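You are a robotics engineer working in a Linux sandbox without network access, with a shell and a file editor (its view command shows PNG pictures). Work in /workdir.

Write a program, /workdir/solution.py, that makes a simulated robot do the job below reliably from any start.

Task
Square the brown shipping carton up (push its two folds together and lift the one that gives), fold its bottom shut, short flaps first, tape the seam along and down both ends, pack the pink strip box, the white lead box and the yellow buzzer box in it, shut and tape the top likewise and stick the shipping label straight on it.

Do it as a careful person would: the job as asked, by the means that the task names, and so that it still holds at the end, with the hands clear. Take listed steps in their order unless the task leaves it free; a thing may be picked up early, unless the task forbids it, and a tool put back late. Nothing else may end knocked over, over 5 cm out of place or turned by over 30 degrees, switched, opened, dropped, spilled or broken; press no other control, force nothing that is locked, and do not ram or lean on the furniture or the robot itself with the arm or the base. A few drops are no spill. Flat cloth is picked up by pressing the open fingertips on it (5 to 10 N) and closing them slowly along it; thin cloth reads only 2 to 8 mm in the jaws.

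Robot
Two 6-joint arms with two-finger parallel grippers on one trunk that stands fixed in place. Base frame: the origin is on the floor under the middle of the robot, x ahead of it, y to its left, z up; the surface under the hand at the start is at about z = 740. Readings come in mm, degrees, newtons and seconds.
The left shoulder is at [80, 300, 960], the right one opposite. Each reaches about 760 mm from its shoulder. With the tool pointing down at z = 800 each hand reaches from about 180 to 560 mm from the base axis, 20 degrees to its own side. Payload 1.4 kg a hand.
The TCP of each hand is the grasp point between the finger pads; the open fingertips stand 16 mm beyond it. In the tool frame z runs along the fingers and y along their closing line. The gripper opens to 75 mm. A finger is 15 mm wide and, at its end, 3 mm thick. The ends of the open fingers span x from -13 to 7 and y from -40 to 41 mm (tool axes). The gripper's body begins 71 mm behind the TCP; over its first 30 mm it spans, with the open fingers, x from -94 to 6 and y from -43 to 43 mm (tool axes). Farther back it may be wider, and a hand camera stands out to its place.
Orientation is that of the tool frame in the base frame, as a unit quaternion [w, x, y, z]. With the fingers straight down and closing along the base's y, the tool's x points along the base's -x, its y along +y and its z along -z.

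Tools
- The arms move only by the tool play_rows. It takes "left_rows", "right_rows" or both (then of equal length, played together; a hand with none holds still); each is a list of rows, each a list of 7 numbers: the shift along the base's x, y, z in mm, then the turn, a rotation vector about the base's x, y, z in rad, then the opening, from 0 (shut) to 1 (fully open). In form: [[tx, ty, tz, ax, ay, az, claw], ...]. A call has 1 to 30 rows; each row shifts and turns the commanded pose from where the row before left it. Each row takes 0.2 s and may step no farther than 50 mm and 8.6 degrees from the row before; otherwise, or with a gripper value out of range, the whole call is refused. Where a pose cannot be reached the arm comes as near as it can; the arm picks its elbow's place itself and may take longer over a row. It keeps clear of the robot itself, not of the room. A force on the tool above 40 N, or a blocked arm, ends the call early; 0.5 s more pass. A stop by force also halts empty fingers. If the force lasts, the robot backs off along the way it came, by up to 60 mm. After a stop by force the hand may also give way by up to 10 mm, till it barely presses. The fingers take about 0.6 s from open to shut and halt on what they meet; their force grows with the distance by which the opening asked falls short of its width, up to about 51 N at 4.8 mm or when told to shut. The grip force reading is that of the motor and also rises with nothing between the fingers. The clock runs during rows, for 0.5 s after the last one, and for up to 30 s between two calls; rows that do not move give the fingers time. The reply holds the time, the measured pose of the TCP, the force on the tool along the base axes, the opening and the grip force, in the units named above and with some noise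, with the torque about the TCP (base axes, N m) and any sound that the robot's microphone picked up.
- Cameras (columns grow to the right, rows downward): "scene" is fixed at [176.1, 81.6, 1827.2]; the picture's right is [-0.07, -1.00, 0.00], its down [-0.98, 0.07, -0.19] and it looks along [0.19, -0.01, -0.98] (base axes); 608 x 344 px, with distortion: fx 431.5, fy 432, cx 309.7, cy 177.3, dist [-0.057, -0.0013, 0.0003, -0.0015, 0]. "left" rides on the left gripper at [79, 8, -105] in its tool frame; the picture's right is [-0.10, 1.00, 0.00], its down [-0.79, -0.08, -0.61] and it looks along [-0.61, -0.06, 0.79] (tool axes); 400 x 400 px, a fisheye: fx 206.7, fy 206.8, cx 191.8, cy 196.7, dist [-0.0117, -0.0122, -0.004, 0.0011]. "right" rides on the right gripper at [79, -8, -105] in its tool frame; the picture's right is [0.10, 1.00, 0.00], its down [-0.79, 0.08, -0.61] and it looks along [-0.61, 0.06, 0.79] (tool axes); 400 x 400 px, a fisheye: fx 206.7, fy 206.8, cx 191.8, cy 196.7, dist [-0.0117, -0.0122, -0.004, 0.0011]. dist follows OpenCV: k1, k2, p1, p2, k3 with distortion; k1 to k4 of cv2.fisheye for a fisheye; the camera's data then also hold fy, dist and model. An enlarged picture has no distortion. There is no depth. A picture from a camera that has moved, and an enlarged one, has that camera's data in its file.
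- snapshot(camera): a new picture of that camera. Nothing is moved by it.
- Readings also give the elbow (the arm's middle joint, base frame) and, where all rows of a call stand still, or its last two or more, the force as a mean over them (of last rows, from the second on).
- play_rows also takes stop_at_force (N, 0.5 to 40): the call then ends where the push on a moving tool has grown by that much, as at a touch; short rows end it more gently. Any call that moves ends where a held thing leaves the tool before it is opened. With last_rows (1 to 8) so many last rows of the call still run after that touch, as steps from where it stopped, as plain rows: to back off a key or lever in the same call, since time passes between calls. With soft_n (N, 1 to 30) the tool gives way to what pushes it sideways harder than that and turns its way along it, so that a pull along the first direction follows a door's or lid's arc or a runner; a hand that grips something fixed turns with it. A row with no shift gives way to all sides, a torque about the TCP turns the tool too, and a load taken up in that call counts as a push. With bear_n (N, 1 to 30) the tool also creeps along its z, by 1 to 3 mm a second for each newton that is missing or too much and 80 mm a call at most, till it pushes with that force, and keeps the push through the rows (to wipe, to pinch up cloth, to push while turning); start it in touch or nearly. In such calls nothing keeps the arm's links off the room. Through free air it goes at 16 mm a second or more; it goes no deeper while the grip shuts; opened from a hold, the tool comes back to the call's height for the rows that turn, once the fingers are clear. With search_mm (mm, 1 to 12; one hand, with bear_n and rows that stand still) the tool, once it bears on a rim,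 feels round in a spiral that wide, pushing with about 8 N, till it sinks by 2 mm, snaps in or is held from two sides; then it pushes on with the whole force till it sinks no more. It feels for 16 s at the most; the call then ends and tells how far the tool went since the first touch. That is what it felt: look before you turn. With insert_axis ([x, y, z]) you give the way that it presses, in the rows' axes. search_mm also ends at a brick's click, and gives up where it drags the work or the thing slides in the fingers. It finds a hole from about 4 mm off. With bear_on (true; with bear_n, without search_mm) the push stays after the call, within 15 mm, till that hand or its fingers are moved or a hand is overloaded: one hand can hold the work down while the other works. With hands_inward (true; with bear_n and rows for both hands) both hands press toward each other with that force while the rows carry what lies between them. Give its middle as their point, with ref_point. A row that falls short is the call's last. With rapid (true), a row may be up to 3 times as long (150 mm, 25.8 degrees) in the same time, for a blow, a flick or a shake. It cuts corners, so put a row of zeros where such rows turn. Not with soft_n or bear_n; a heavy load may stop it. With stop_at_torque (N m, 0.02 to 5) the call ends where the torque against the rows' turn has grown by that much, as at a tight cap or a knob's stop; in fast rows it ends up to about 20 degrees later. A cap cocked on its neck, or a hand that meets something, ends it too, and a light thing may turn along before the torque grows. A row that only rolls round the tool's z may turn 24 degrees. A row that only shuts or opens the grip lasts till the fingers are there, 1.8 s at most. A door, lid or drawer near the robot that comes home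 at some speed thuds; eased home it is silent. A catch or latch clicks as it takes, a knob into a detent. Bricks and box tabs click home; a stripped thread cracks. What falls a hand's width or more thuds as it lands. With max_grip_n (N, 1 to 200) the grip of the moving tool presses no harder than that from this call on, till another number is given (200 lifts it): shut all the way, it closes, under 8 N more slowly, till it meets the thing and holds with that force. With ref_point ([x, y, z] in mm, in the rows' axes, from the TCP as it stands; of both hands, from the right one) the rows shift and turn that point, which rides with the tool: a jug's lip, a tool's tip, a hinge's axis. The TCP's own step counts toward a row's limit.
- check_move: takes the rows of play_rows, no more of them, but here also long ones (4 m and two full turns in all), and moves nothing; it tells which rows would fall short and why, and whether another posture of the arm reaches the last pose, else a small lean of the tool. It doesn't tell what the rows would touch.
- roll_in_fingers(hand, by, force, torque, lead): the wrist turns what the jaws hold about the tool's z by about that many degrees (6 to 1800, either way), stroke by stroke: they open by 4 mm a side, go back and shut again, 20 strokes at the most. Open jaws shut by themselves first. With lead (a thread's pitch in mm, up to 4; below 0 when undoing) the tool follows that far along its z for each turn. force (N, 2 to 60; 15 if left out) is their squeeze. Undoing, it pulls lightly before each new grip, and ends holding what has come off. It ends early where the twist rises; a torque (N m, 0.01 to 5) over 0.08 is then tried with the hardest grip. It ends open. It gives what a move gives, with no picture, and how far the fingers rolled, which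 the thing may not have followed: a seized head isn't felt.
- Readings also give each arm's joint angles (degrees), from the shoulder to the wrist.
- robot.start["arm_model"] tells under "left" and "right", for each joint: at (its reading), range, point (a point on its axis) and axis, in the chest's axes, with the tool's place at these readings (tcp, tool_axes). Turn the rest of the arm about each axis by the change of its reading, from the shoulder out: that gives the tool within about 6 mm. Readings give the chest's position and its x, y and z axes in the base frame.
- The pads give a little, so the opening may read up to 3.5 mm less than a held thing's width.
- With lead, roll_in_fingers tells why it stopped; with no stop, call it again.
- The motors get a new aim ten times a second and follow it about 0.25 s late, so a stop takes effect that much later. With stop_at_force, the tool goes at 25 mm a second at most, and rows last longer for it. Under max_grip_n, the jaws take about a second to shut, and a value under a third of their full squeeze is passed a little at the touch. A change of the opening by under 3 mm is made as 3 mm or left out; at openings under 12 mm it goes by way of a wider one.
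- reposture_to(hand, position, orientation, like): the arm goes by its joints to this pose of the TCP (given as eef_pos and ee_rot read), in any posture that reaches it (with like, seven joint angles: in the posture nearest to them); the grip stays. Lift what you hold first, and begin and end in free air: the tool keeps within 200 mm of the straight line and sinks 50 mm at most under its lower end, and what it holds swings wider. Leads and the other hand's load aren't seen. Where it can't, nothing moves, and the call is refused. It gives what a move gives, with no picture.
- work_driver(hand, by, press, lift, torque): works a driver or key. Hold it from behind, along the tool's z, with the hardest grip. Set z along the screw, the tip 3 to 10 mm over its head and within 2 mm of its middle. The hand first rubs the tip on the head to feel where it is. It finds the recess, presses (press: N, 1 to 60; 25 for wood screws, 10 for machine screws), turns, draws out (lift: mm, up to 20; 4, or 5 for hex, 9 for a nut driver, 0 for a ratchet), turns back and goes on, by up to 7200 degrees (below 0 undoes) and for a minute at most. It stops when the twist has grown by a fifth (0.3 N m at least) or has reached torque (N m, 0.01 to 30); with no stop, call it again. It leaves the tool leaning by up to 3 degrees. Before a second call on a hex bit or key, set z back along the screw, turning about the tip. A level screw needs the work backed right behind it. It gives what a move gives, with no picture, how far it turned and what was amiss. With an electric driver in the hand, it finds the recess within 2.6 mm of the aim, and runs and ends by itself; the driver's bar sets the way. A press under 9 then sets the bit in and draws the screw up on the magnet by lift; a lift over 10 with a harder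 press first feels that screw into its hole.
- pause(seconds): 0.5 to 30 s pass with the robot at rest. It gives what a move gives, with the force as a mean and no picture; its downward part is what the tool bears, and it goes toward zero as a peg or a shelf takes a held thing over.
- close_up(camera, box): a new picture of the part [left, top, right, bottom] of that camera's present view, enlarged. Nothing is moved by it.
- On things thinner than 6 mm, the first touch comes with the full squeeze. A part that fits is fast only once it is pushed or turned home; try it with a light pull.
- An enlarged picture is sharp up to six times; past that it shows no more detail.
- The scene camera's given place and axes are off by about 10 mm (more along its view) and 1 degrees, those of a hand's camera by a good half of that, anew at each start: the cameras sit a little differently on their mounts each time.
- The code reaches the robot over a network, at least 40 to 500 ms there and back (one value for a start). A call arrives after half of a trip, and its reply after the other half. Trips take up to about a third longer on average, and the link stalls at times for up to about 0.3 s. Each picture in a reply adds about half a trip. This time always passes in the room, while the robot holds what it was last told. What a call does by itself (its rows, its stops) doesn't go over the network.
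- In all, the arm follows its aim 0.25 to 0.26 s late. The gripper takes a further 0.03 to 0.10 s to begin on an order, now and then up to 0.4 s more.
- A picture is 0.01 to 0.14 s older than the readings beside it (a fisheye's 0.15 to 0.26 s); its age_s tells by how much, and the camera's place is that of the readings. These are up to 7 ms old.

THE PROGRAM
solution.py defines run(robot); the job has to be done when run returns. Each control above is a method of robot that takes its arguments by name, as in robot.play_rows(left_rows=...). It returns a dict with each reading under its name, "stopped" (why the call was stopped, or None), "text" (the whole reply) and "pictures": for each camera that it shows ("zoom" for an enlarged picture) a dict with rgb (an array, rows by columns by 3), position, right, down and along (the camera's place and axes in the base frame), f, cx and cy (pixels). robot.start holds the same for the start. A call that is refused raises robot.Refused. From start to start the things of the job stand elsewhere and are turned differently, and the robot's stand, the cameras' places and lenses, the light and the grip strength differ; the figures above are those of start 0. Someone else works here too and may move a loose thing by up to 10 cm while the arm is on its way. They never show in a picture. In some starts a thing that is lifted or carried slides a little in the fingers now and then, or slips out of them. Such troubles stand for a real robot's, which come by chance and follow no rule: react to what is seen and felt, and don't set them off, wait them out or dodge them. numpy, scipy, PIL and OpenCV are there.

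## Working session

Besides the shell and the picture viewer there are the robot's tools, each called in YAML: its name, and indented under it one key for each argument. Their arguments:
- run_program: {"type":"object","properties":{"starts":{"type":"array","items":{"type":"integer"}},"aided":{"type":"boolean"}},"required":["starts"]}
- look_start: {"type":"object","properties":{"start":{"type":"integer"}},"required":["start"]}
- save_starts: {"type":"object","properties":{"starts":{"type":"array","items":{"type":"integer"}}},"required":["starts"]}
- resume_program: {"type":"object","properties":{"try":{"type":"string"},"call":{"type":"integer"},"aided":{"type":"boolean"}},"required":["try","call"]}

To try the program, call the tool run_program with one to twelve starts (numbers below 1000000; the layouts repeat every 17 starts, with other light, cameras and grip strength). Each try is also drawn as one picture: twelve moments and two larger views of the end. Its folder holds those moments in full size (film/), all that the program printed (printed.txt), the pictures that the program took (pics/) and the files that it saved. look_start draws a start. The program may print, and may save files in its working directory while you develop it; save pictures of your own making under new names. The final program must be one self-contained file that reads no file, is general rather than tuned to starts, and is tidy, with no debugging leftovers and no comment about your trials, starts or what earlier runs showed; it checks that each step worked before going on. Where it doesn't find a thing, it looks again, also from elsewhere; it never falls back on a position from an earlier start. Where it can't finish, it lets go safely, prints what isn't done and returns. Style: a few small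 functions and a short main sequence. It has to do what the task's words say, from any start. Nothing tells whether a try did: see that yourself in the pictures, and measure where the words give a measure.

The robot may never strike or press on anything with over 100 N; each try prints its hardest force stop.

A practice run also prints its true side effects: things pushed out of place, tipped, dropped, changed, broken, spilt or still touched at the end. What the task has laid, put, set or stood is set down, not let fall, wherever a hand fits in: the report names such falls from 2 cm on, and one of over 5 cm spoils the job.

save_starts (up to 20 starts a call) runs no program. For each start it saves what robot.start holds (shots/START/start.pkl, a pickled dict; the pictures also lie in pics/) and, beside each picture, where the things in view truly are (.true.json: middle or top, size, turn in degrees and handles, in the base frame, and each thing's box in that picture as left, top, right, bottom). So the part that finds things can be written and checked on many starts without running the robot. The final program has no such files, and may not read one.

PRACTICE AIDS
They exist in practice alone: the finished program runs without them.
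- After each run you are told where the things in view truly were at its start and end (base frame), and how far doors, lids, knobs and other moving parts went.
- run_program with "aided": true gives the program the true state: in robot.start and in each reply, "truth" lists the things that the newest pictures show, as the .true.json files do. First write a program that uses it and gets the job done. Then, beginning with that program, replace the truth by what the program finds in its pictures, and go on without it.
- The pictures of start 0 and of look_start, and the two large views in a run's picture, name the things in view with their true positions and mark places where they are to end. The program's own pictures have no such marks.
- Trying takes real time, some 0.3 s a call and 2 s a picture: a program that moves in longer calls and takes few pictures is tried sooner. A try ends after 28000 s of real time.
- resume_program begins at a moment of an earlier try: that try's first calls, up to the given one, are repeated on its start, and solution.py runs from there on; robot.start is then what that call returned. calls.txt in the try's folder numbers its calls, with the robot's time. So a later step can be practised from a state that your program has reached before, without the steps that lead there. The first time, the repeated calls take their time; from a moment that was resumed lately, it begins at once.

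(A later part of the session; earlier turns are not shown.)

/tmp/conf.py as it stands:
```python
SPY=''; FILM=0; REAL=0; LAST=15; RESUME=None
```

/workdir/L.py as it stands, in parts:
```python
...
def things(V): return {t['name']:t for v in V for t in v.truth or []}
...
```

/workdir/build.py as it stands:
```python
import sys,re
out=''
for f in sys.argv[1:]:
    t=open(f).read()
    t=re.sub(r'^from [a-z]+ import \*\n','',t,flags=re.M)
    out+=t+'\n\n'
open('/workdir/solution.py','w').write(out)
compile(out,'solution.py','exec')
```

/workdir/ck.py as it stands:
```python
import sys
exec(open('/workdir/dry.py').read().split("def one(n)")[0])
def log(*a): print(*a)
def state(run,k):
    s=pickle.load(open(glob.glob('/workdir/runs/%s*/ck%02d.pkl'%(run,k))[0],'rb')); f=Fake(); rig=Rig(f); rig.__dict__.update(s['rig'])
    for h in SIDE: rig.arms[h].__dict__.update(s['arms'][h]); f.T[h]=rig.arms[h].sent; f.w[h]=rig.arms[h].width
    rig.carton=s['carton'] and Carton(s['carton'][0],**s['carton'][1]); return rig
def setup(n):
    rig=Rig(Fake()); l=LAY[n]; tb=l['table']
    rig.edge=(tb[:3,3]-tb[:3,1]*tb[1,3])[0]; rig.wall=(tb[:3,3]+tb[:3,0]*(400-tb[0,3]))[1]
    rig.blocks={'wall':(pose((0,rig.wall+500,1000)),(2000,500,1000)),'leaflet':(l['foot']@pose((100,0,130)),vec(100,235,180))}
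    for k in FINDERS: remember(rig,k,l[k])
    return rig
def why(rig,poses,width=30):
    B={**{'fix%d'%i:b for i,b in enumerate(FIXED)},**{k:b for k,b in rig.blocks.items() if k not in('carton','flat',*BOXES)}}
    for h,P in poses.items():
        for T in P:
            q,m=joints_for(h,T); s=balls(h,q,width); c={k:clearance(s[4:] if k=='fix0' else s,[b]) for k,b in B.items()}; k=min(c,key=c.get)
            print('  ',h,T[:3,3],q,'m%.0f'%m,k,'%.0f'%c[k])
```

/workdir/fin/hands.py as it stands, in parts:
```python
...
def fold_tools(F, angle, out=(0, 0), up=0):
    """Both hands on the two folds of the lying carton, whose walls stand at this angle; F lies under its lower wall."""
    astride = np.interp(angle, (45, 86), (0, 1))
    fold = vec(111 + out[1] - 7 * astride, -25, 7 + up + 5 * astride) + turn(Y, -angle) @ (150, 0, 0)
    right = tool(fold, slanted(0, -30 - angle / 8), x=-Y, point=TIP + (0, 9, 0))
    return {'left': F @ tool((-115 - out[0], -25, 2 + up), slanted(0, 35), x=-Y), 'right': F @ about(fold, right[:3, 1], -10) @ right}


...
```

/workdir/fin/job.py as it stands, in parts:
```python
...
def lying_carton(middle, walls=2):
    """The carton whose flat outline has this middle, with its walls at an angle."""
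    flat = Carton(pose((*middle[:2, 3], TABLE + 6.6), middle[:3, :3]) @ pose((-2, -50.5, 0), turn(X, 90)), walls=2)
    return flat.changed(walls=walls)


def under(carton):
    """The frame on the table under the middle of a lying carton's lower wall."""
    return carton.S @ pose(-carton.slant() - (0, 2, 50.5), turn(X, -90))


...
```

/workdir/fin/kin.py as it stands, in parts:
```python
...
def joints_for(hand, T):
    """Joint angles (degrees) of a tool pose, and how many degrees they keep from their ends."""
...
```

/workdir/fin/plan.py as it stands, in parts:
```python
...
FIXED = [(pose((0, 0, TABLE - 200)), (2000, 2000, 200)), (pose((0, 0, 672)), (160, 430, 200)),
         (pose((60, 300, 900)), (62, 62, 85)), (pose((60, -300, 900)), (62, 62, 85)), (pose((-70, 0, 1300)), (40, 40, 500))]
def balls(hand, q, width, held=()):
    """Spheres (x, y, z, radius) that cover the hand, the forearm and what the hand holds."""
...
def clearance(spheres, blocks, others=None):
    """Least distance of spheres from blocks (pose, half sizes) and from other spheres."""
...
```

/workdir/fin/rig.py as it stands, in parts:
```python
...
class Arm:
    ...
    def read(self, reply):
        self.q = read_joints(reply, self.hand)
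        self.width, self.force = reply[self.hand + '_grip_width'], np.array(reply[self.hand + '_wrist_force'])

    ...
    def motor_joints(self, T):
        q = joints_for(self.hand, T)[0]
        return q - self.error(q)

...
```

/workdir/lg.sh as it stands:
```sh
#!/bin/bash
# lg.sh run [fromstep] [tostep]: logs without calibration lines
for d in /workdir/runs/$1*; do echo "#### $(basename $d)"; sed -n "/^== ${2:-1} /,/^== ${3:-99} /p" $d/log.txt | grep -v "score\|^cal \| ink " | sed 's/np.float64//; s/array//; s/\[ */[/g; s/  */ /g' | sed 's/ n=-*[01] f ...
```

run_program:
  starts: [0,3,8,9]
  aided: true

```text
start 0: the program ran to its end; ended at 382 s after 329 calls; force stops 0; side effects: none; picture: runs/114_start0/film.png
truly, at the start (base frame, mm): pink strip box middle [420.0, 270.0, 758.0], turned 171.0 degrees; brown shipping carton inside top [348.0, 84.0, 818.0], turned -87.0 degrees; white lead box middle [317.0, 406.0, 759.0], turned -175.0 degrees; yellow buzzer box middle [477.0, 471.0, 757.0], turned 65.0 degrees; shipping label middle [613.0, -229.0, 815.0], turned -101.0 degrees; brown shipping carton back bottom flap middle [311.0, -68.0, 751.0], turned to 0.0 degrees (shut 90.0, open 0.0); brown shipping carton front bottom flap middle [303.0, 81.0, 742.0], turned to 0.0 degrees (shut 90.0, open 0.0); brown shipping carton left bottom flap middle [306.0, 117.0, 748.0], turned to 0.0 degrees (shut 90.0, open 0.0); brown shipping carton back wall middle [400.0, -64.0, 751.0], turned to 178.0 degrees (shut 90.0, open 0.0); brown shipping carton left wall middle [390.0, 121.0, 748.0], turned to 2.0 degrees (shut 90.0, open 0.0); brown shipping carton back top flap middle [489.0, -59.0, 751.0], turned to 0.0 degrees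 (shut 90.0, open 0.0); brown shipping carton front top flap middle [481.0, 91.0, 742.0], turned to 0.0 degrees (shut 90.0, open 0.0); brown shipping carton left top flap middle [475.0, 126.0, 748.0], turned to 0.0 degrees (shut 90.0, open 0.0)
truly, at the end (base frame, mm): brown shipping carton middle [378.0, -46.0, 866.0], turned -88.0 degrees; pink strip box middle [463.0, 375.0, 758.0], turned -177.0 degrees; brown shipping carton inside top [455.0, -44.0, 911.0], turned -88.0 degrees; white lead box middle [317.0, 406.0, 759.0], turned -175.0 degrees; yellow buzzer box middle [477.0, 471.0, 757.0], turned 65.0 degrees; shipping label middle [613.0, -229.0, 815.0], turned -101.0 degrees; brown shipping carton front bottom flap middle [395.0, -45.0, 952.0], turned to 25.4 degrees (shut 90.0, open 0.0); brown shipping carton left wall middle [452.0, 65.0, 866.0], turned to 87.5 degrees (shut 90.0, open 0.0); brown shipping carton left bottom flap middle [452.0, 27.0, 914.0], turned to 88.1 degrees (shut 90.0, open 0.0); brown shipping carton right bottom flap middle [459.0, -121.0, 914.0], turned to 88.5 degrees (shut 90.0, open 0.0); brown shipping carton back bottom flap middle [508.0, -49.0, 946.0], turned to 39.8 degrees (shut 90.0, open 0.0); brown shipping carton right wall middle [459.0, -159.0, 866.0], turned to 87.5 degrees (shut 90.0, open 0.0); brown shipping carton left top flap middle [452.0, 66.0, 782.0], turned to -1.2 degrees (shut 90.0, open 0.0); brown shipping carton back wall middle [532.0, -48.0, 866.0], turned to 92.5 degrees (shut 90.0, open 0.0); brown shipping carton front top flap middle [378.0, -46.0, 778.0], turned to -0.3 degrees (shut 90.0, open 0.0); brown shipping carton right top flap middle [458.0, -159.0, 782.0], turned to -0.2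 degrees (shut 90.0, open 0.0)
truly, parts that move: brown shipping carton back bottom flap turns from 90 (shut) to 0 (open) degrees: 0 at the start, -4.8 to 69.3 on the way, 39.8 at the end; brown shipping carton front bottom flap turns from 90 (shut) to 0 (open) degrees: 0 at the start, -1.5 to 54.7 on the way, 25.4 at the end; brown shipping carton left bottom flap turns from 90 (shut) to 0 (open) degrees: 0 at the start, 0 to 121.9 on the way, 88.1 at the end; brown shipping carton back wall turns from 90 (shut) to 0 (open) degrees: 178 at the start, 64 to 178 on the way, 92.5 at the end; brown shipping carton left wall turns from 90 (shut) to 0 (open) degrees: 2 at the start, 2 to 116 on the way, 87.5 at the end; brown shipping carton back top flap turns from 90 (shut) to 0 (open) degrees: 0 at the start, -1.9 to 2.9 on the way, 1.4 at the end; brown shipping carton front top flap turns from 90 (shut) to 0 (open) degrees: 0 at the start, -0.7 to 4.6 on the way, -0.3 at the end; brown shipping carton left top flap turns from 90 (shut) to 0 (open) degrees: 0 at the start, -1.4 to 0 on the way, -1.2 at the end

start 3: the program ran to its end; ended at 438 s after 379 calls; force stops 0; side effects: none; picture: runs/114_start3/film.png
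truly, at the start (base frame, mm): brown shipping carton middle [473.0, 3.0, 742.0], turned -68.0 degrees; pink strip box middle [478.0, 205.0, 758.0], turned -170.0 degrees; brown shipping carton inside top [432.0, -14.0, 818.0], turned -68.0 degrees; white lead box middle [465.0, 385.0, 759.0], turned 92.0 degrees; yellow buzzer box middle [602.0, 216.0, 757.0], turned -68.0 degrees; shipping label middle [712.0, -279.0, 815.0], turned -95.0 degrees; brown shipping carton left bottom flap middle [381.0, 3.0, 748.0], turned to 0.0 degrees (shut 90.0, open 0.0); brown shipping carton front bottom flap middle [391.0, -31.0, 742.0], turned to 0.0 degrees (shut 90.0, open 0.0); brown shipping carton back bottom flap middle [449.0, -169.0, 751.0], turned to 0.0 degrees (shut 90.0, open 0.0); brown shipping carton left wall middle [460.0, 36.0, 748.0], turned to 2.0 degrees (shut 90.0, open 0.0); brown shipping carton left top flap middle [538.0, 68.0, 748.0], turned to 0.0 degrees (shut 90.0, open 0.0); brown shipping carton back wall middle [531.0, -135.0, 751.0], turned to 178.0 degrees (shut 90.0, open 0.0); brown shipping carton front top flap middle [555.0, 37.0, 742.0], turned to 0.0 degrees (shut 90.0, open 0.0); brown shipping carton back top flap middle [613.0, -101.0, 751.0], turned to 0.0 degrees (shut 90.0, open 0.0)
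truly, at the end (base frame, mm): brown shipping carton middle [378.0, -54.0, 866.0], turned -91.0 degrees; pink strip box middle [467.0, 503.0, 758.0], turned -177.0 degrees; brown shipping carton inside top [455.0, -55.0, 911.0], turned -91.0 degrees; white lead box middle [465.0, 385.0, 759.0], turned 92.0 degrees; yellow buzzer box middle [613.0, 386.0, 757.0], turned 44.0 degrees; shipping label middle [712.0, -279.0, 815.0], turned -95.0 degrees; brown shipping carton front bottom flap middle [393.0, -54.0, 952.0], turned to 23.2 degrees (shut 90.0, open 0.0); brown shipping carton left wall middle [457.0, 53.0, 866.0], turned to 87.5 degrees (shut 90.0, open 0.0); brown shipping carton left bottom flap middle [455.0, 15.0, 915.0], turned to 88.0 degrees (shut 90.0, open 0.0); brown shipping carton right bottom flap middle [455.0, -132.0, 914.0], turned to 88.4 degrees (shut 90.0, open 0.0); brown shipping carton back bottom flap middle [507.0, -62.0, 946.0], turned to 39.8 degrees (shut 90.0, open 0.0); brown shipping carton right wall middle [453.0, -170.0, 866.0], turned to 87.5 degrees (shut 90.0, open 0.0); brown shipping carton left top flap middle [457.0, 53.0, 782.0], turned to 0.0 degrees (shut 90.0, open 0.0); brown shipping carton back wall middle [532.0, -63.0, 866.0], turned to 92.5 degrees (shut 90.0, open 0.0); brown shipping carton front top flap middle [378.0, -54.0, 778.0], turned to 0.2 degrees (shut 90.0, open 0.0); brown shipping carton right top flap middle [453.0, -170.0, 782.0], turned to -0.0 degrees (shut 90.0, open 0.0)
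truly, parts that move: brown shipping carton left bottom flap turns from 90 (shut) to 0 (open) degrees: 0 at the start, 0 to 121.9 on the way, 88 at the end; brown shipping carton front bottom flap turns from 90 (shut) to 0 (open) degrees: 0 at the start, -1.6 to 50.6 on the way, 23.2 at the end; brown shipping carton back bottom flap turns from 90 (shut) to 0 (open) degrees: 0 at the start, -7.3 to 69.5 on the way, 39.8 at the end; brown shipping carton left wall turns from 90 (shut) to 0 (open) degrees: 2 at the start, 2 to 119.1 on the way, 87.5 at the end; brown shipping carton left top flap turns from 90 (shut) to 0 (open) degrees: 0 at the start, 0 to 0 on the way, 0 at the end; brown shipping carton back wall turns from 90 (shut) to 0 (open) degrees: 178 at the start, 60.9 to 178 on the way, 92.5 at the end; brown shipping carton front top flap turns from 90 (shut) to 0 (open) degrees: 0 at the start, -1.1 to 2 on the way, 0.2 at the end; brown shipping carton back top flap turns from 90 (shut) to 0 (open) degrees: 0 at the start, -1.6 to 1.6 on the way, 1.4 at the end

start 8: the program ran to its end; ended at 421 s after 364 calls; force stops 1, the hardest at 40 N; side effects: none; picture: runs/114_start8/film.png
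truly, at the start (base frame, mm): pink strip box middle [443.0, 120.0, 758.0], turned -47.0 degrees; brown shipping carton inside top [451.0, -77.0, 818.0], turned -121.0 degrees; white lead box middle [483.0, 330.0, 759.0], turned 63.0 degrees; yellow buzzer box middle [647.0, 233.0, 757.0], turned 43.0 degrees; shipping label middle [688.0, -386.0, 815.0], turned -82.0 degrees; red tape gun middle [483.0, -482.0, 769.0], turned 0.0 degrees; brown shipping carton left bottom flap middle [434.0, -26.0, 748.0], turned to 0.0 degrees (shut 90.0, open 0.0); brown shipping carton front bottom flap middle [413.0, -54.0, 742.0], turned to 0.0 degrees (shut 90.0, open 0.0); brown shipping carton right wall middle [395.0, -259.0, 744.0], turned to 2.0 degrees (shut 90.0, open 0.0); brown shipping carton left wall middle [507.0, -69.0, 748.0], turned to 2.0 degrees (shut 90.0, open 0.0); brown shipping carton back top flap middle [490.0, -274.0, 751.0], turned to 0.0 degrees (shut 90.0, open 0.0); brown shipping carton back wall middle [413.0, -228.0, 751.0], turned to 178.0 degrees (shut 90.0, open 0.0); brown shipping carton right bottom flap middle [322.0, -216.0, 744.0], turned to -0.0 degrees (shut 90.0, open 0.0); brown shipping carton back bottom flap middle [337.0, -183.0, 751.0], turned to 0.0 degrees (shut 90.0, open 0.0); brown shipping carton left top flap middle [581.0, -112.0, 748.0], turned to 0.0 degrees (shut 90.0, open 0.0); brown shipping carton front top flap middle [566.0, -144.0, 742.0], turned to 0.0 degrees (shut 90.0, open 0.0)
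truly, at the end (base frame, mm): brown shipping carton middle [368.0, -51.0, 866.0], turned -86.0 degrees; pink strip box middle [354.0, 370.0, 758.0], turned 1.0 degrees; brown shipping carton inside top [445.0, -45.0, 911.0], turned -86.0 degrees; white lead box middle [477.0, 404.0, 759.0], turned -58.0 degrees; yellow buzzer box middle [621.0, 409.0, 757.0], turned 22.0 degrees; shipping label middle [688.0, -386.0, 815.0], turned -82.0 degrees; brown shipping carton front bottom flap middle [385.0, -50.0, 951.0], turned to 26.0 degrees (shut 90.0, open 0.0); brown shipping carton left wall middle [436.0, 66.0, 866.0], turned to 89.5 degrees (shut 90.0, open 0.0); brown shipping carton right bottom flap middle [451.0, -119.0, 916.0], turned to 86.3 degrees (shut 90.0, open 0.0); brown shipping carton left bottom flap middle [439.0, 28.0, 916.0], turned to 85.3 degrees (shut 90.0, open 0.0); brown shipping carton back bottom flap middle [497.0, -42.0, 947.0], turned to 39.0 degrees (shut 90.0, open 0.0); brown shipping carton right wall middle [453.0, -157.0, 866.0], turned to 89.5 degrees (shut 90.0, open 0.0); brown shipping carton left top flap middle [436.0, 66.0, 782.0], turned to 0.0 degrees (shut 90.0, open 0.0); brown shipping carton back wall middle [521.0, -40.0, 866.0], turned to 90.5 degrees (shut 90.0, open 0.0); brown shipping carton front top flap middle [367.0, -51.0, 778.0], turned to -1.5 degrees (shut 90.0, open 0.0); brown shipping carton right top flap middle [453.0, -157.0, 782.0], turned to -0.0 degrees (shut 90.0, open 0.0)
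truly, parts that move: brown shipping carton left bottom flap turns from 90 (shut) to 0 (open) degrees: 0 at the start, 0 to 123.7 on the way, 85.3 at the end; brown shipping carton front bottom flap turns from 90 (shut) to 0 (open) degrees: 0 at the start, -1.8 to 55.3 on the way, 26 at the end; brown shipping carton right wall turns from 90 (shut) to 0 (open) degrees: 2 at the start, 2 to 117.5 on the way, 89.5 at the end; brown shipping carton left wall turns from 90 (shut) to 0 (open) degrees: 2 at the start, 2 to 117.5 on the way, 89.5 at the end; brown shipping carton back top flap turns from 90 (shut) to 0 (open) degrees: 0 at the start, -2.4 to 1.8 on the way, 1.4 at the end; brown shipping carton back wall turns from 90 (shut) to 0 (open) degrees: 178 at the start, 62.5 to 178 on the way, 90.5 at the end; brown shipping carton right bottom flap turns from 90 (shut) to 0 (open) degrees: -0 at the start, -0 to 122.5 on the way, 86.3 at the end; brown shipping carton back bottom flap turns from 90 (shut) to 0 (open) degrees: 0 at the start, -5.4 to 70.6 on the way, 39 at the end

start 9: the program ran to its end; ended at 310 s after 253 calls; force stops 0; side effects: none; picture: runs/114_start9/film.png
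truly, at the start (base frame, mm): brown shipping carton middle [339.0, -27.0, 742.0], turned -94.0 degrees; pink strip box middle [303.0, 176.0, 758.0], turned -9.0 degrees; brown shipping carton inside top [295.0, -24.0, 818.0], turned -94.0 degrees; white lead box middle [240.0, 327.0, 759.0], turned -108.0 degrees; yellow buzzer box middle [400.0, 366.0, 757.0], turned 80.0 degrees; shipping label middle [544.0, -361.0, 815.0], turned -96.0 degrees; brown shipping carton back wall middle [329.0, -177.0, 751.0], turned to 178.0 degrees (shut 90.0, open 0.0); brown shipping carton back bottom flap middle [241.0, -171.0, 751.0], turned to 0.0 degrees (shut 90.0, open 0.0); brown shipping carton front bottom flap middle [251.0, -21.0, 742.0], turned to 0.0 degrees (shut 90.0, open 0.0); brown shipping carton left wall middle [342.0, 8.0, 748.0], turned to 2.0 degrees (shut 90.0, open 0.0); brown shipping carton left bottom flap middle [257.0, 14.0, 748.0], turned to 0.0 degrees (shut 90.0, open 0.0); brown shipping carton right wall middle [327.0, -212.0, 744.0], turned to 2.0 degrees (shut 90.0, open 0.0); brown shipping carton right bottom flap middle [242.0, -206.0, 744.0], turned to -0.0 degrees (shut 90.0, open 0.0); brown shipping carton back top flap middle [418.0, -183.0, 751.0], turned to 0.0 degrees (shut 90.0, open 0.0); brown shipping carton front top flap middle [428.0, -33.0, 742.0], turned to 0.0 degrees (shut 90.0, open 0.0); brown shipping carton left top flap middle [427.0, 2.0, 748.0], turned to 0.0 degrees (shut 90.0, open 0.0)
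truly, at the end (base frame, mm): brown shipping carton middle [372.0, 105.0, 742.0], turned -104.0 degrees; pink strip box middle [315.0, 466.0, 758.0], turned -3.0 degrees; brown shipping carton inside top [329.0, 116.0, 818.0], turned -104.0 degrees; white lead box middle [246.0, 393.0, 759.0], turned 177.0 degrees; yellow buzzer box middle [400.0, 366.0, 757.0], turned 80.0 degrees; shipping label middle [544.0, -361.0, 815.0], turned -96.0 degrees; brown shipping carton back bottom flap middle [257.0, 15.0, 841.0], turned to -0.4 degrees (shut 90.0, open 0.0); brown shipping carton back wall middle [343.0, -7.0, 841.0], turned to 140.7 degrees (shut 90.0, open 0.0); brown shipping carton right wall middle [330.0, -59.0, 790.0], turned to 39.3 degrees (shut 90.0, open 0.0); brown shipping carton left bottom flap middle [303.0, 178.0, 793.0], turned to 0.0 degrees (shut 90.0, open 0.0); brown shipping carton right bottom flap middle [248.0, -37.0, 790.0], turned to 0.1 degrees (shut 90.0, open 0.0); brown shipping carton left wall middle [385.0, 157.0, 793.0], turned to 39.3 degrees (shut 90.0, open 0.0); brown shipping carton right top flap middle [412.0, -80.0, 790.0], turned to 0.0 degrees (shut 90.0, open 0.0); brown shipping carton back top flap middle [429.0, -29.0, 841.0], turned to 0.0 degrees (shut 90.0, open 0.0); brown shipping carton front bottom flap middle [286.0, 127.0, 742.0], turned to 0.2 degrees (shut 90.0, open 0.0); brown shipping carton left top flap middle [467.0, 136.0, 793.0], turned to 0.0 degrees (shut 90.0, open 0.0)
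truly, parts that move: brown shipping carton back wall turns from 90 (shut) to 0 (open) degrees: 178 at the start, 92 to 178 on the way, 140.7 at the end; brown shipping carton back bottom flap turns from 90 (shut) to 0 (open) degrees: 0 at the start, -4.4 to 1.1 on the way, -0.4 at the end; brown shipping carton front bottom flap turns from 90 (shut) to 0 (open) degrees: 0 at the start, 0 to 0.2 on the way, 0.2 at the end; brown shipping carton left wall turns from 90 (shut) to 0 (open) degrees: 2 at the start, 2 to 88 on the way, 39.3 at the end; brown shipping carton left bottom flap turns from 90 (shut) to 0 (open) degrees: 0 at the start, 0 to 0 on the way, 0 at the end; brown shipping carton right wall turns from 90 (shut) to 0 (open) degrees: 2 at the start, 2 to 88 on the way, 39.3 at the end; brown shipping carton right bottom flap turns from 90 (shut) to 0 (open) degrees: -0 at the start, -0 to 0.1 on the way, 0.1 at the end; brown shipping carton back top flap turns from 90 (shut) to 0 (open) degrees: 0 at the start, 0 to 0 on the way, 0 at the end
```

```bash
cd /workdir; for d in runs/114*; do echo $d; grep "^==\|FAILED\|CRASH\|DONE\|STOP\|UNREACH\|TIGHT\|LOOSE\|HEARD" $d/log.txt | sed 's/np.float64//; s/array//; s/  */ /g' | cut -c1-110 | awk '{printf "%s | ", ($1=="==") ? $2 "@" $5 : $0} END {print ""}'; done
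```

```text
runs/114_start0
0@0 | 1@88 | 2@112 | 3@152 | 4@180 | UNREACHABLE left [238. 116.4 904.8] (([-78.8, -25.3, 175.2, -29. , 43.6, 49.6]), (-0.16019569910756104)) | 5@228 | 6@272 | FAILED the long flaps did not fold call 329 | 
runs/114_start3
0@0 | 1@88 | 2@162 | 3@202 | 4@231 | 5@279 | 6@322 | FAILED the long flaps did not fold call 379 | 
runs/114_start8
0@0 | 1@88 | 2@162 | 3@186 | STOP stopped in row 3 (left hand): the force on the tool passed its limit at 40 N (the readings are from after | 4@213 | 5@266 | 6@311 | LOOSE stopped in row 3 (right hand): the held thing left the tool; the commanded pose is now the measured one | FAILED the long flaps did not fold call 364 | 
runs/114_start9
0@0 | 1@88 | 2@139 | 3@181 | STOP ["left hand out of reach, approached as far as the arm can: row 3 (row 3: the arm would meet the robot's  | STOP ["left hand out of reach, approached as far as the arm can: row 1 (row 1: the arm would meet the robot's  | STOP ["left hand out of reach, approached as far as the arm can: row 1 (row 1: the arm would meet the robot's  | STOP ["left hand out of reach, approached as far as the arm can: row 1 (row 1: the arm would meet the robot's  | STOP ["left hand out of reach, approached as far as the arm can: row 1 (row 1: the arm would meet the robot's  | STOP ["left hand out of reach, approached as far as the arm can: row 1 (row 1: the arm would meet the robot's  | 4@242 | UNREACHABLE left [190.1 129.6 915.9] (([-96. , -52.9, 176.6, 1.7, 50.3, 43.2]), (-1.6157690029199898)) | STOP ["left hand out of reach, approached as far as the arm can: row 23 (row 23: the arm would meet the robot' | UNREACHABLE left [219.9 120.1 904.7] (([-81.7, -39.8, 179.6, -21.2, 39.2, 53. ]), (-4.591611774250595)) | UNREACHABLE left [235.5 112.3 899.7] (([-75.4, -29.1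, 179.6, -34.1, 33.6, 56.6]), (-4.611955416129547)) | UNREACHABLE left [245.5 112.7 912.8] (([-71.2, -34.6, 177.3, -27.4, 29.8, 58.7]), (-2.2994311999792387)) | FAILED the flap was not caught call 253 | 
```

```bash
cd /workdir && for n in 0 3 8; do W=130 ./lg.sh 114_start$n 6 | tail -12; done; W=330 ./lg.sh 114_start9 2 | cut -c1-230 | grep -v span | head -40; W=150 ./lg.sh 114_start8 3 4
```

```text
 near 13 6 [-24. 9.5 61.5]
 near 15 4 [-23.7 10.9 60.5]
 near 16 6 [-23.2 12.7 61.1]
 near 16 7 [-22.6 12.5 60.3]
 near 18 9 [-22.6 14.7 59.1]
 near 27 10 [-22.6 23.7 57.1]
 near 37 10 [-22.1 34.3 51.2]
 near 52 9 [-22.7 45.6 40.2]
 #21 t370 slr [412.3 -55.4 916.8] yaw 1.5 tip 0 w=88 n=46 f=69 l=89 r=89 | guess off [-2.1 0.1] -1
 #22 t378 slr [446.9 -60.1 916.9] yaw 1.2 tip 0 w=88 n=28 f=40 l=88 r=88 | guess off [-34.6 4.7] 0
 #23 t381 slr [453.1 -62.8 916.8] yaw -0.6 tip 0 w=88 n=25 f=40 l=88 r=88 | guess off [-6.1 2.7] 2
FAILED the long flaps did not fold call 329
 near 13 6 [-23.2 8.7 58.4]
 near 17 4 [-23.1 13.1 57.9]
 near 18 5 [-23.6 13.1 56.4]
 near 19 7 [-22.8 14. 55.5]
 near 21 8 [-22. 16.4 54.6]
 near 27 9 [-22.1 21.8 53.2]
 near 36 10 [-22.8 31.2 49.2]
 near 49 9 [-22.8 42.8 41. ]
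 #25 t426 slr [404.8 -57.4 916.8] yaw -0.2 tip 0 w=88 n=42 f=69 l=88 r=89 | guess off [-1. 0.] -1
 #26 t434 slr [437.8 -62.7 916.9] yaw -1.4 tip 0 w=88 n=25 f=40 l=88 r=88 | guess off [-33. 5.3] 1
 #27 t438 slr [445.5 -68.2 916.8] yaw -2.7 tip 0 w=88 n=23 f=40 l=88 r=88 | guess off [-7.6 5.5] 1
FAILED the long flaps did not fold call 379
 near 13 5 [-21.6 9.2 60.8]
 near 14 6 [-22.4 9.6 59.9]
 near 15 8 [-21.4 10.8 59.6]
 near 20 9 [-20.8 16.2 59.1]
 near 30 10 [-20.3 25.5 53.9]
 near 39 9 [-20.1 35. 48.8]
 near 50 8 [-20.1 41.7 39. ]
 #23 t408 slr [388.9 -44.5 916.8] yaw 2.4 tip 0 w=88 n=50 f=71 l=88 r=89 | guess off [-0.7 -0.3] -0
LOOSE stopped in row 3 (right hand): the held thing left the tool; the commanded pose is now the measured one
 #24 t417 slr [417.4 -44.7 916.8] yaw 2.0 tip 0 w=89 n=34 f=40 l=87 r=88 legs [1. -2. -0. 0.] | guess off [-28.5 0.2] 0
 #25 t421 slr [433.3 -52. 916.8] yaw 3.1 tip 0 w=90 n=26 f=39 l=85 r=86 legs [1. -2. -0. 0.] | guess off [-15.9 7.4] -1
FAILED the long flaps did not fold call 364
#### 114_start9
== 2 draw_flat call 139 t187
site (-50, -40, 7) worth 10
 #6 t196 flat [347. -89.] -92 err [2.8 1.1] -0.4 ['s', 'l', 'r']
 drawn t206 l at [338.7 30.1 766. ] err [3.7 1.5 -0.7] 1.6deg F [-0.7 -2. 6.8] w 0.0
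 drawn t206 r at [354.5 -167.2 768.5] err [-2.1 -2.2 1.9] 0.9deg F [0.1 0.7 5.8] w 0.0
 #7 t210 flat [353. -70.] -84 err [3.1 -0.8] -0.3 ['s', 'l', 'r']
 #8 t214 flat [352. -69.] -84 err [2.3 0.3] -0.4 ['s', 'l', 'r']
 drawn t223 l at [339.1 30.5 765.7] err [-2.2 1.5 -1. ] 0.6deg F [3.5 -1.6 6.6] w 0.0
 drawn t223 r at [349.6 -166.9 767.8] err [-0.6 -1.4 1.2] 0.8deg F [-3. -3.2 7.6] w 0.0
 #9 t227 flat [351. -72.] -79 err [3.4 -1.3] 0.1 ['s', 'l', 'r']
== 3 square_up call 181 t227
 #10 t236 slr [298.1 -77.9 746.3] yaw 10.6 tip 0 w=2 | guess off [3.1 -1.6] -0
STOP ["left hand out of reach, approached as far as the arm can: row 3 (row 3: the arm would meet the robot's body; short by 5.0 mm and 0.0 degrees)"]
STOP ["left hand out of reach, approached as far as the arm can: row 1 (row 1: the arm would meet the robot's body; short by 13.0 mm and 1.0 degrees)"]
STOP ["left hand out of reach, approached as far as the arm can: row 1 (row 1: the arm would meet the robot's body; short by 11.0 mm and 1.0 degrees)"]
 touch t239 l at [279.9 130. 773.7] err [0. 0. 0.] 0.0deg F [1.5 1.3 2.2] w 0.0
 touch t239 r at [354.8 -280. 758.3] err [0. 0. 0.] 0.0deg F [2.1 -6.1 5.6] w 12.1
 squared t252 l at [294.9 109.2 762.7] err [13. -21.2 7.6] 6.7deg F [-0.9 -1.3 4.5] w 0.0
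 squared t252 r at [309.4 -102.8 905.6] err [-16.9 18.3 -1.6] 5.2deg F [3.5 -0.6 -0.4] w 12.1
STOP ["left hand out of reach, approached as far as the arm can: row 1 (row 1: the arm would meet the robot's body; short by 5.0 mm and 1.0 degrees)"]
STOP ["left hand out of reach, approached as far as the arm can: row 1 (row 1: the arm would meet the robot's body; short by 14.0 mm and 1.0 degrees)"]
 left off t254 l at [294.3 110.8 761.6] err [0. 0. 0.] 0.0deg F [-1.9 -1.6 4.4] w 0.0
 left off t254 r at [311.6 -107.6 899.4] err [0.7 -0.6 -0.8] 0.4deg F [1.1 -0.2 1. ] w 12.1
STOP ["left hand out of reach, approached as far as the arm can: row 1 (row 1: the arm would meet the robot's body; short by 23.0 mm and 1.0 degrees)"]
 #11 t256 slr [292. -39.2 746.3] yaw 4.1 tip 0 w=2 | guess off [-6.8 29.9] 7
 #12 t260 slr [292. -39.1 746.3] yaw 4.1 tip 0 w=2 | guess off [0.7 -5.7] -0
 #13 t267 slr [289.2 -27.4 746.3] yaw 2.9 tip 0 w=2 | guess off [2.8 -11.7] 1
 touch t275 l at [299.7 189.5 752.6] err [-1.2 0.5 -2.5] 1.7deg F [-1.7 0.9 11.9] w 0.0
 touch t275 r at [319.4 -239.6 758.8] err [1.4 -32.4 3.1] 8.3deg F [-2.7 -19.3 22.7] w 12.7
 squared t288 l at [299.6 189.4 752.8] err [-1.3 0.4 -2.3] 1.1deg F [2.1 3.1 9.9] w 0.0
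 squared t288 r at [306.4 -64.6 901.2] err [-4.5 1.6 -6.1] 1.0deg F [-3.6 -4. 1.2] w 12.1
 left off t291 l at [295.1 228.7 752.7] err [-3.5 -5.2 -2.4] 2.7deg F [-1.2 -5.1 6.5] w 0.0
 left off t291 r at [308.1 -65. 900.7] err [-2.8 1.2 -3.6] 0.8deg F [-1. -0.3 9.7] w 12.4
 #14 t294 slr [289.1 66.4 818.6] yaw 1.2 tip 0 w=88 | guess off [-3.4 -25.2] 2
== 4 stand_bottom_up call 242 t294
site (-30, 20, 0) worth 10
UNREACHABLE left [190.1 129.6 915.9] (([-96. , -52.9, 176.6, 1.7, 50.3, 43.2]), (-1.6157690029199898))
STOP ["left hand out of reach, approached as far as the arm can: row 23 (row 23: the arm would meet the robot's body; short by 15.0 mm and 5.0 degrees)"]
 #15 t302 slr [287.1 66.7 818.6] yaw 2.4 tip 0 w=88 | guess off [2.1 -1.7] -1
#### 114_start8
== 3 square_up call 186 t221
 #10 t228 slr [343.2 -27.7 746.2] yaw 10.4 tip 0 w=2 | guess off [-4.4 2.1] 1
STOP stopped in row 3 (left hand): the force on the tool passed its limit at 40 N (the readings are from after the stop); the commanded pose is now th
 touch t234 l at [323.8 180.5 754.7] err [-4.1 0.3 -0.4] 1.1deg F [-4.7 2.7 9.6] w 0.0
 touch t234 r at [393.6 -212.4 758.6] err [-3.2 -2. 3. ] 1.1deg F [4.2 -7.7 1.4] w 11.9
 span 1 -1
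 span 7 -0
 span 12 2
 span 18 7
 span 25 11
 span 45 32
 span 70 75
 span 86 104
 squared t246 l at [324.4 180.3 755.2] err [-3.5 0. 0.1] 1.0deg F [-2.9 3.4 7.5] w 0.0
 squared t246 r at [368.8 -65.9 908.2] err [-2.5 5.6 1. ] 1.8deg F [3.4 -1.1 -1. ] w 11.9
 left off t248 l at [322.6 221. 754.8] err [2.8 -3.5 -0.2] 0.7deg F [0.5 -2.1 0.3] w 0.0
 left off t248 r at [368.7 -70.4 901.3] err [-2.6 1. -2.9] 1.0deg F [0.7 -1.1 5.6] w 12.2
 #11 t251 slr [330.1 53.1 818.6] yaw 10.0 tip 0 w=89 | guess off [0.6 -12.7] 0
== 4 stand_bottom_up call 213 t251
```

```bash
cd /workdir && sed -n 190,200p runs/114_start8/calls.txt | cut -c1-220; cat > n4.py <<'E'
exec(open('/workdir/ck.py').read())
rig=state('114_start9',3); c=lying_carton(rig.things['flat']); F=under(c); L=rig.arms['left']
for out,up in (((12,14),50),((7,11),14),((6,10),0),((0,0),0),((-25,0),0)):
    T=fold_tools(F,0,out,up)['left']; q=L.motor_joints(T); s=balls('left',q,0)
    d=[clearance(s[k:k+1],FIXED[1:]) for k in range(len(s))]; k=np.argmin(d); print(T[:3,3],q,k,s[k],'%.0f'%d[k],'| true frame %.0f'%clearance(balls('left',joints_for('left',T)[0],0),FIXED[1:]), 'cam',s[18])
E
python3 n4.py; grep -h "robot's body" runs/*/log.txt | wc -l
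```

```text
190 226.5 s close_up
191 227.8 s pause
192 227.8 s snapshot
193 227.9 s snapshot
194 229.2 s play_rows
195 229.9 s play_rows
196 230.7 s play_rows
197 232.0 s play_rows
198 233.6 s play_rows
199 235.2 s play_rows
200 236.2 s play_rows
[284. 132. 805.] [-18.  15. 142.   5. -30. -30.] 18 [192. 175. 885.  22.] 13 | true frame 15 cam [192. 175. 885.  22.]
[285. 127. 769.] [-19.  24. 143.  -5. -30. -31.] 18 [193. 170. 849.  22.] 11 | true frame 13 cam [193. 170. 849.  22.]
[286. 126. 755.] [-19.  27. 143.  -9. -30. -32.] 18 [193. 169. 835.  22.] 11 | true frame 14 cam [193. 169. 835.  22.]
[287. 120. 755.] [-20.  28. 143. -10. -30. -33.] 18 [194. 163. 835.  22.] 12 | true frame 15 cam [194. 163. 835.  22.]
[291.  96. 755.] [-25.  29. 141. -11. -28. -38.] 18 [197. 138. 835.  22.] 15 | true frame 19 cam [197. 138. 835.  22.]
60
```

```bash
cd /workdir; wc -l fin/*.py; cat d.sh; ls runs | tail -20
```

```text
   108 fin/cal.py
    46 fin/cam.py
    47 fin/carton.py
   117 fin/dev.py
   118 fin/hands.py
   681 fin/job.py
   133 fin/kin.py
    49 fin/mask.py
    71 fin/plan.py
   237 fin/rig.py
   126 fin/see.py
    90 fin/things.py
   201 fin/world.py
    22 fin/x1.py
  2046 total
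# d.sh REAL LAST [run step]
cd /workdir; echo "SPY='$SPY'; FILM=${FILM:-0}; REAL=$1; LAST=$2; RESUME=$([ -n "$3" ] && echo "('$3',$4)" || echo None)" > /tmp/conf.py
python3 build.py fin/{kin,cam,plan,rig,mask,cal,see,things,carton,hands,world,job,dev}.py /tmp/conf.py
[ -n "$3" ] && python3 -c "
import pickle; print('resume at call',pickle.load(open('/workdir/runs/$3/ck%02d.pkl'%$4,'rb'))['dev']['n'])"; true
103_start0
103_start1
103_start4
103_start7
104_start0
104_start1
104_start7
105_start1
106_start1
107_start1
108_start1
109_start1
110_start1
111_start1
112_start1
113_start1
114_start0
114_start3
114_start8
114_start9
```

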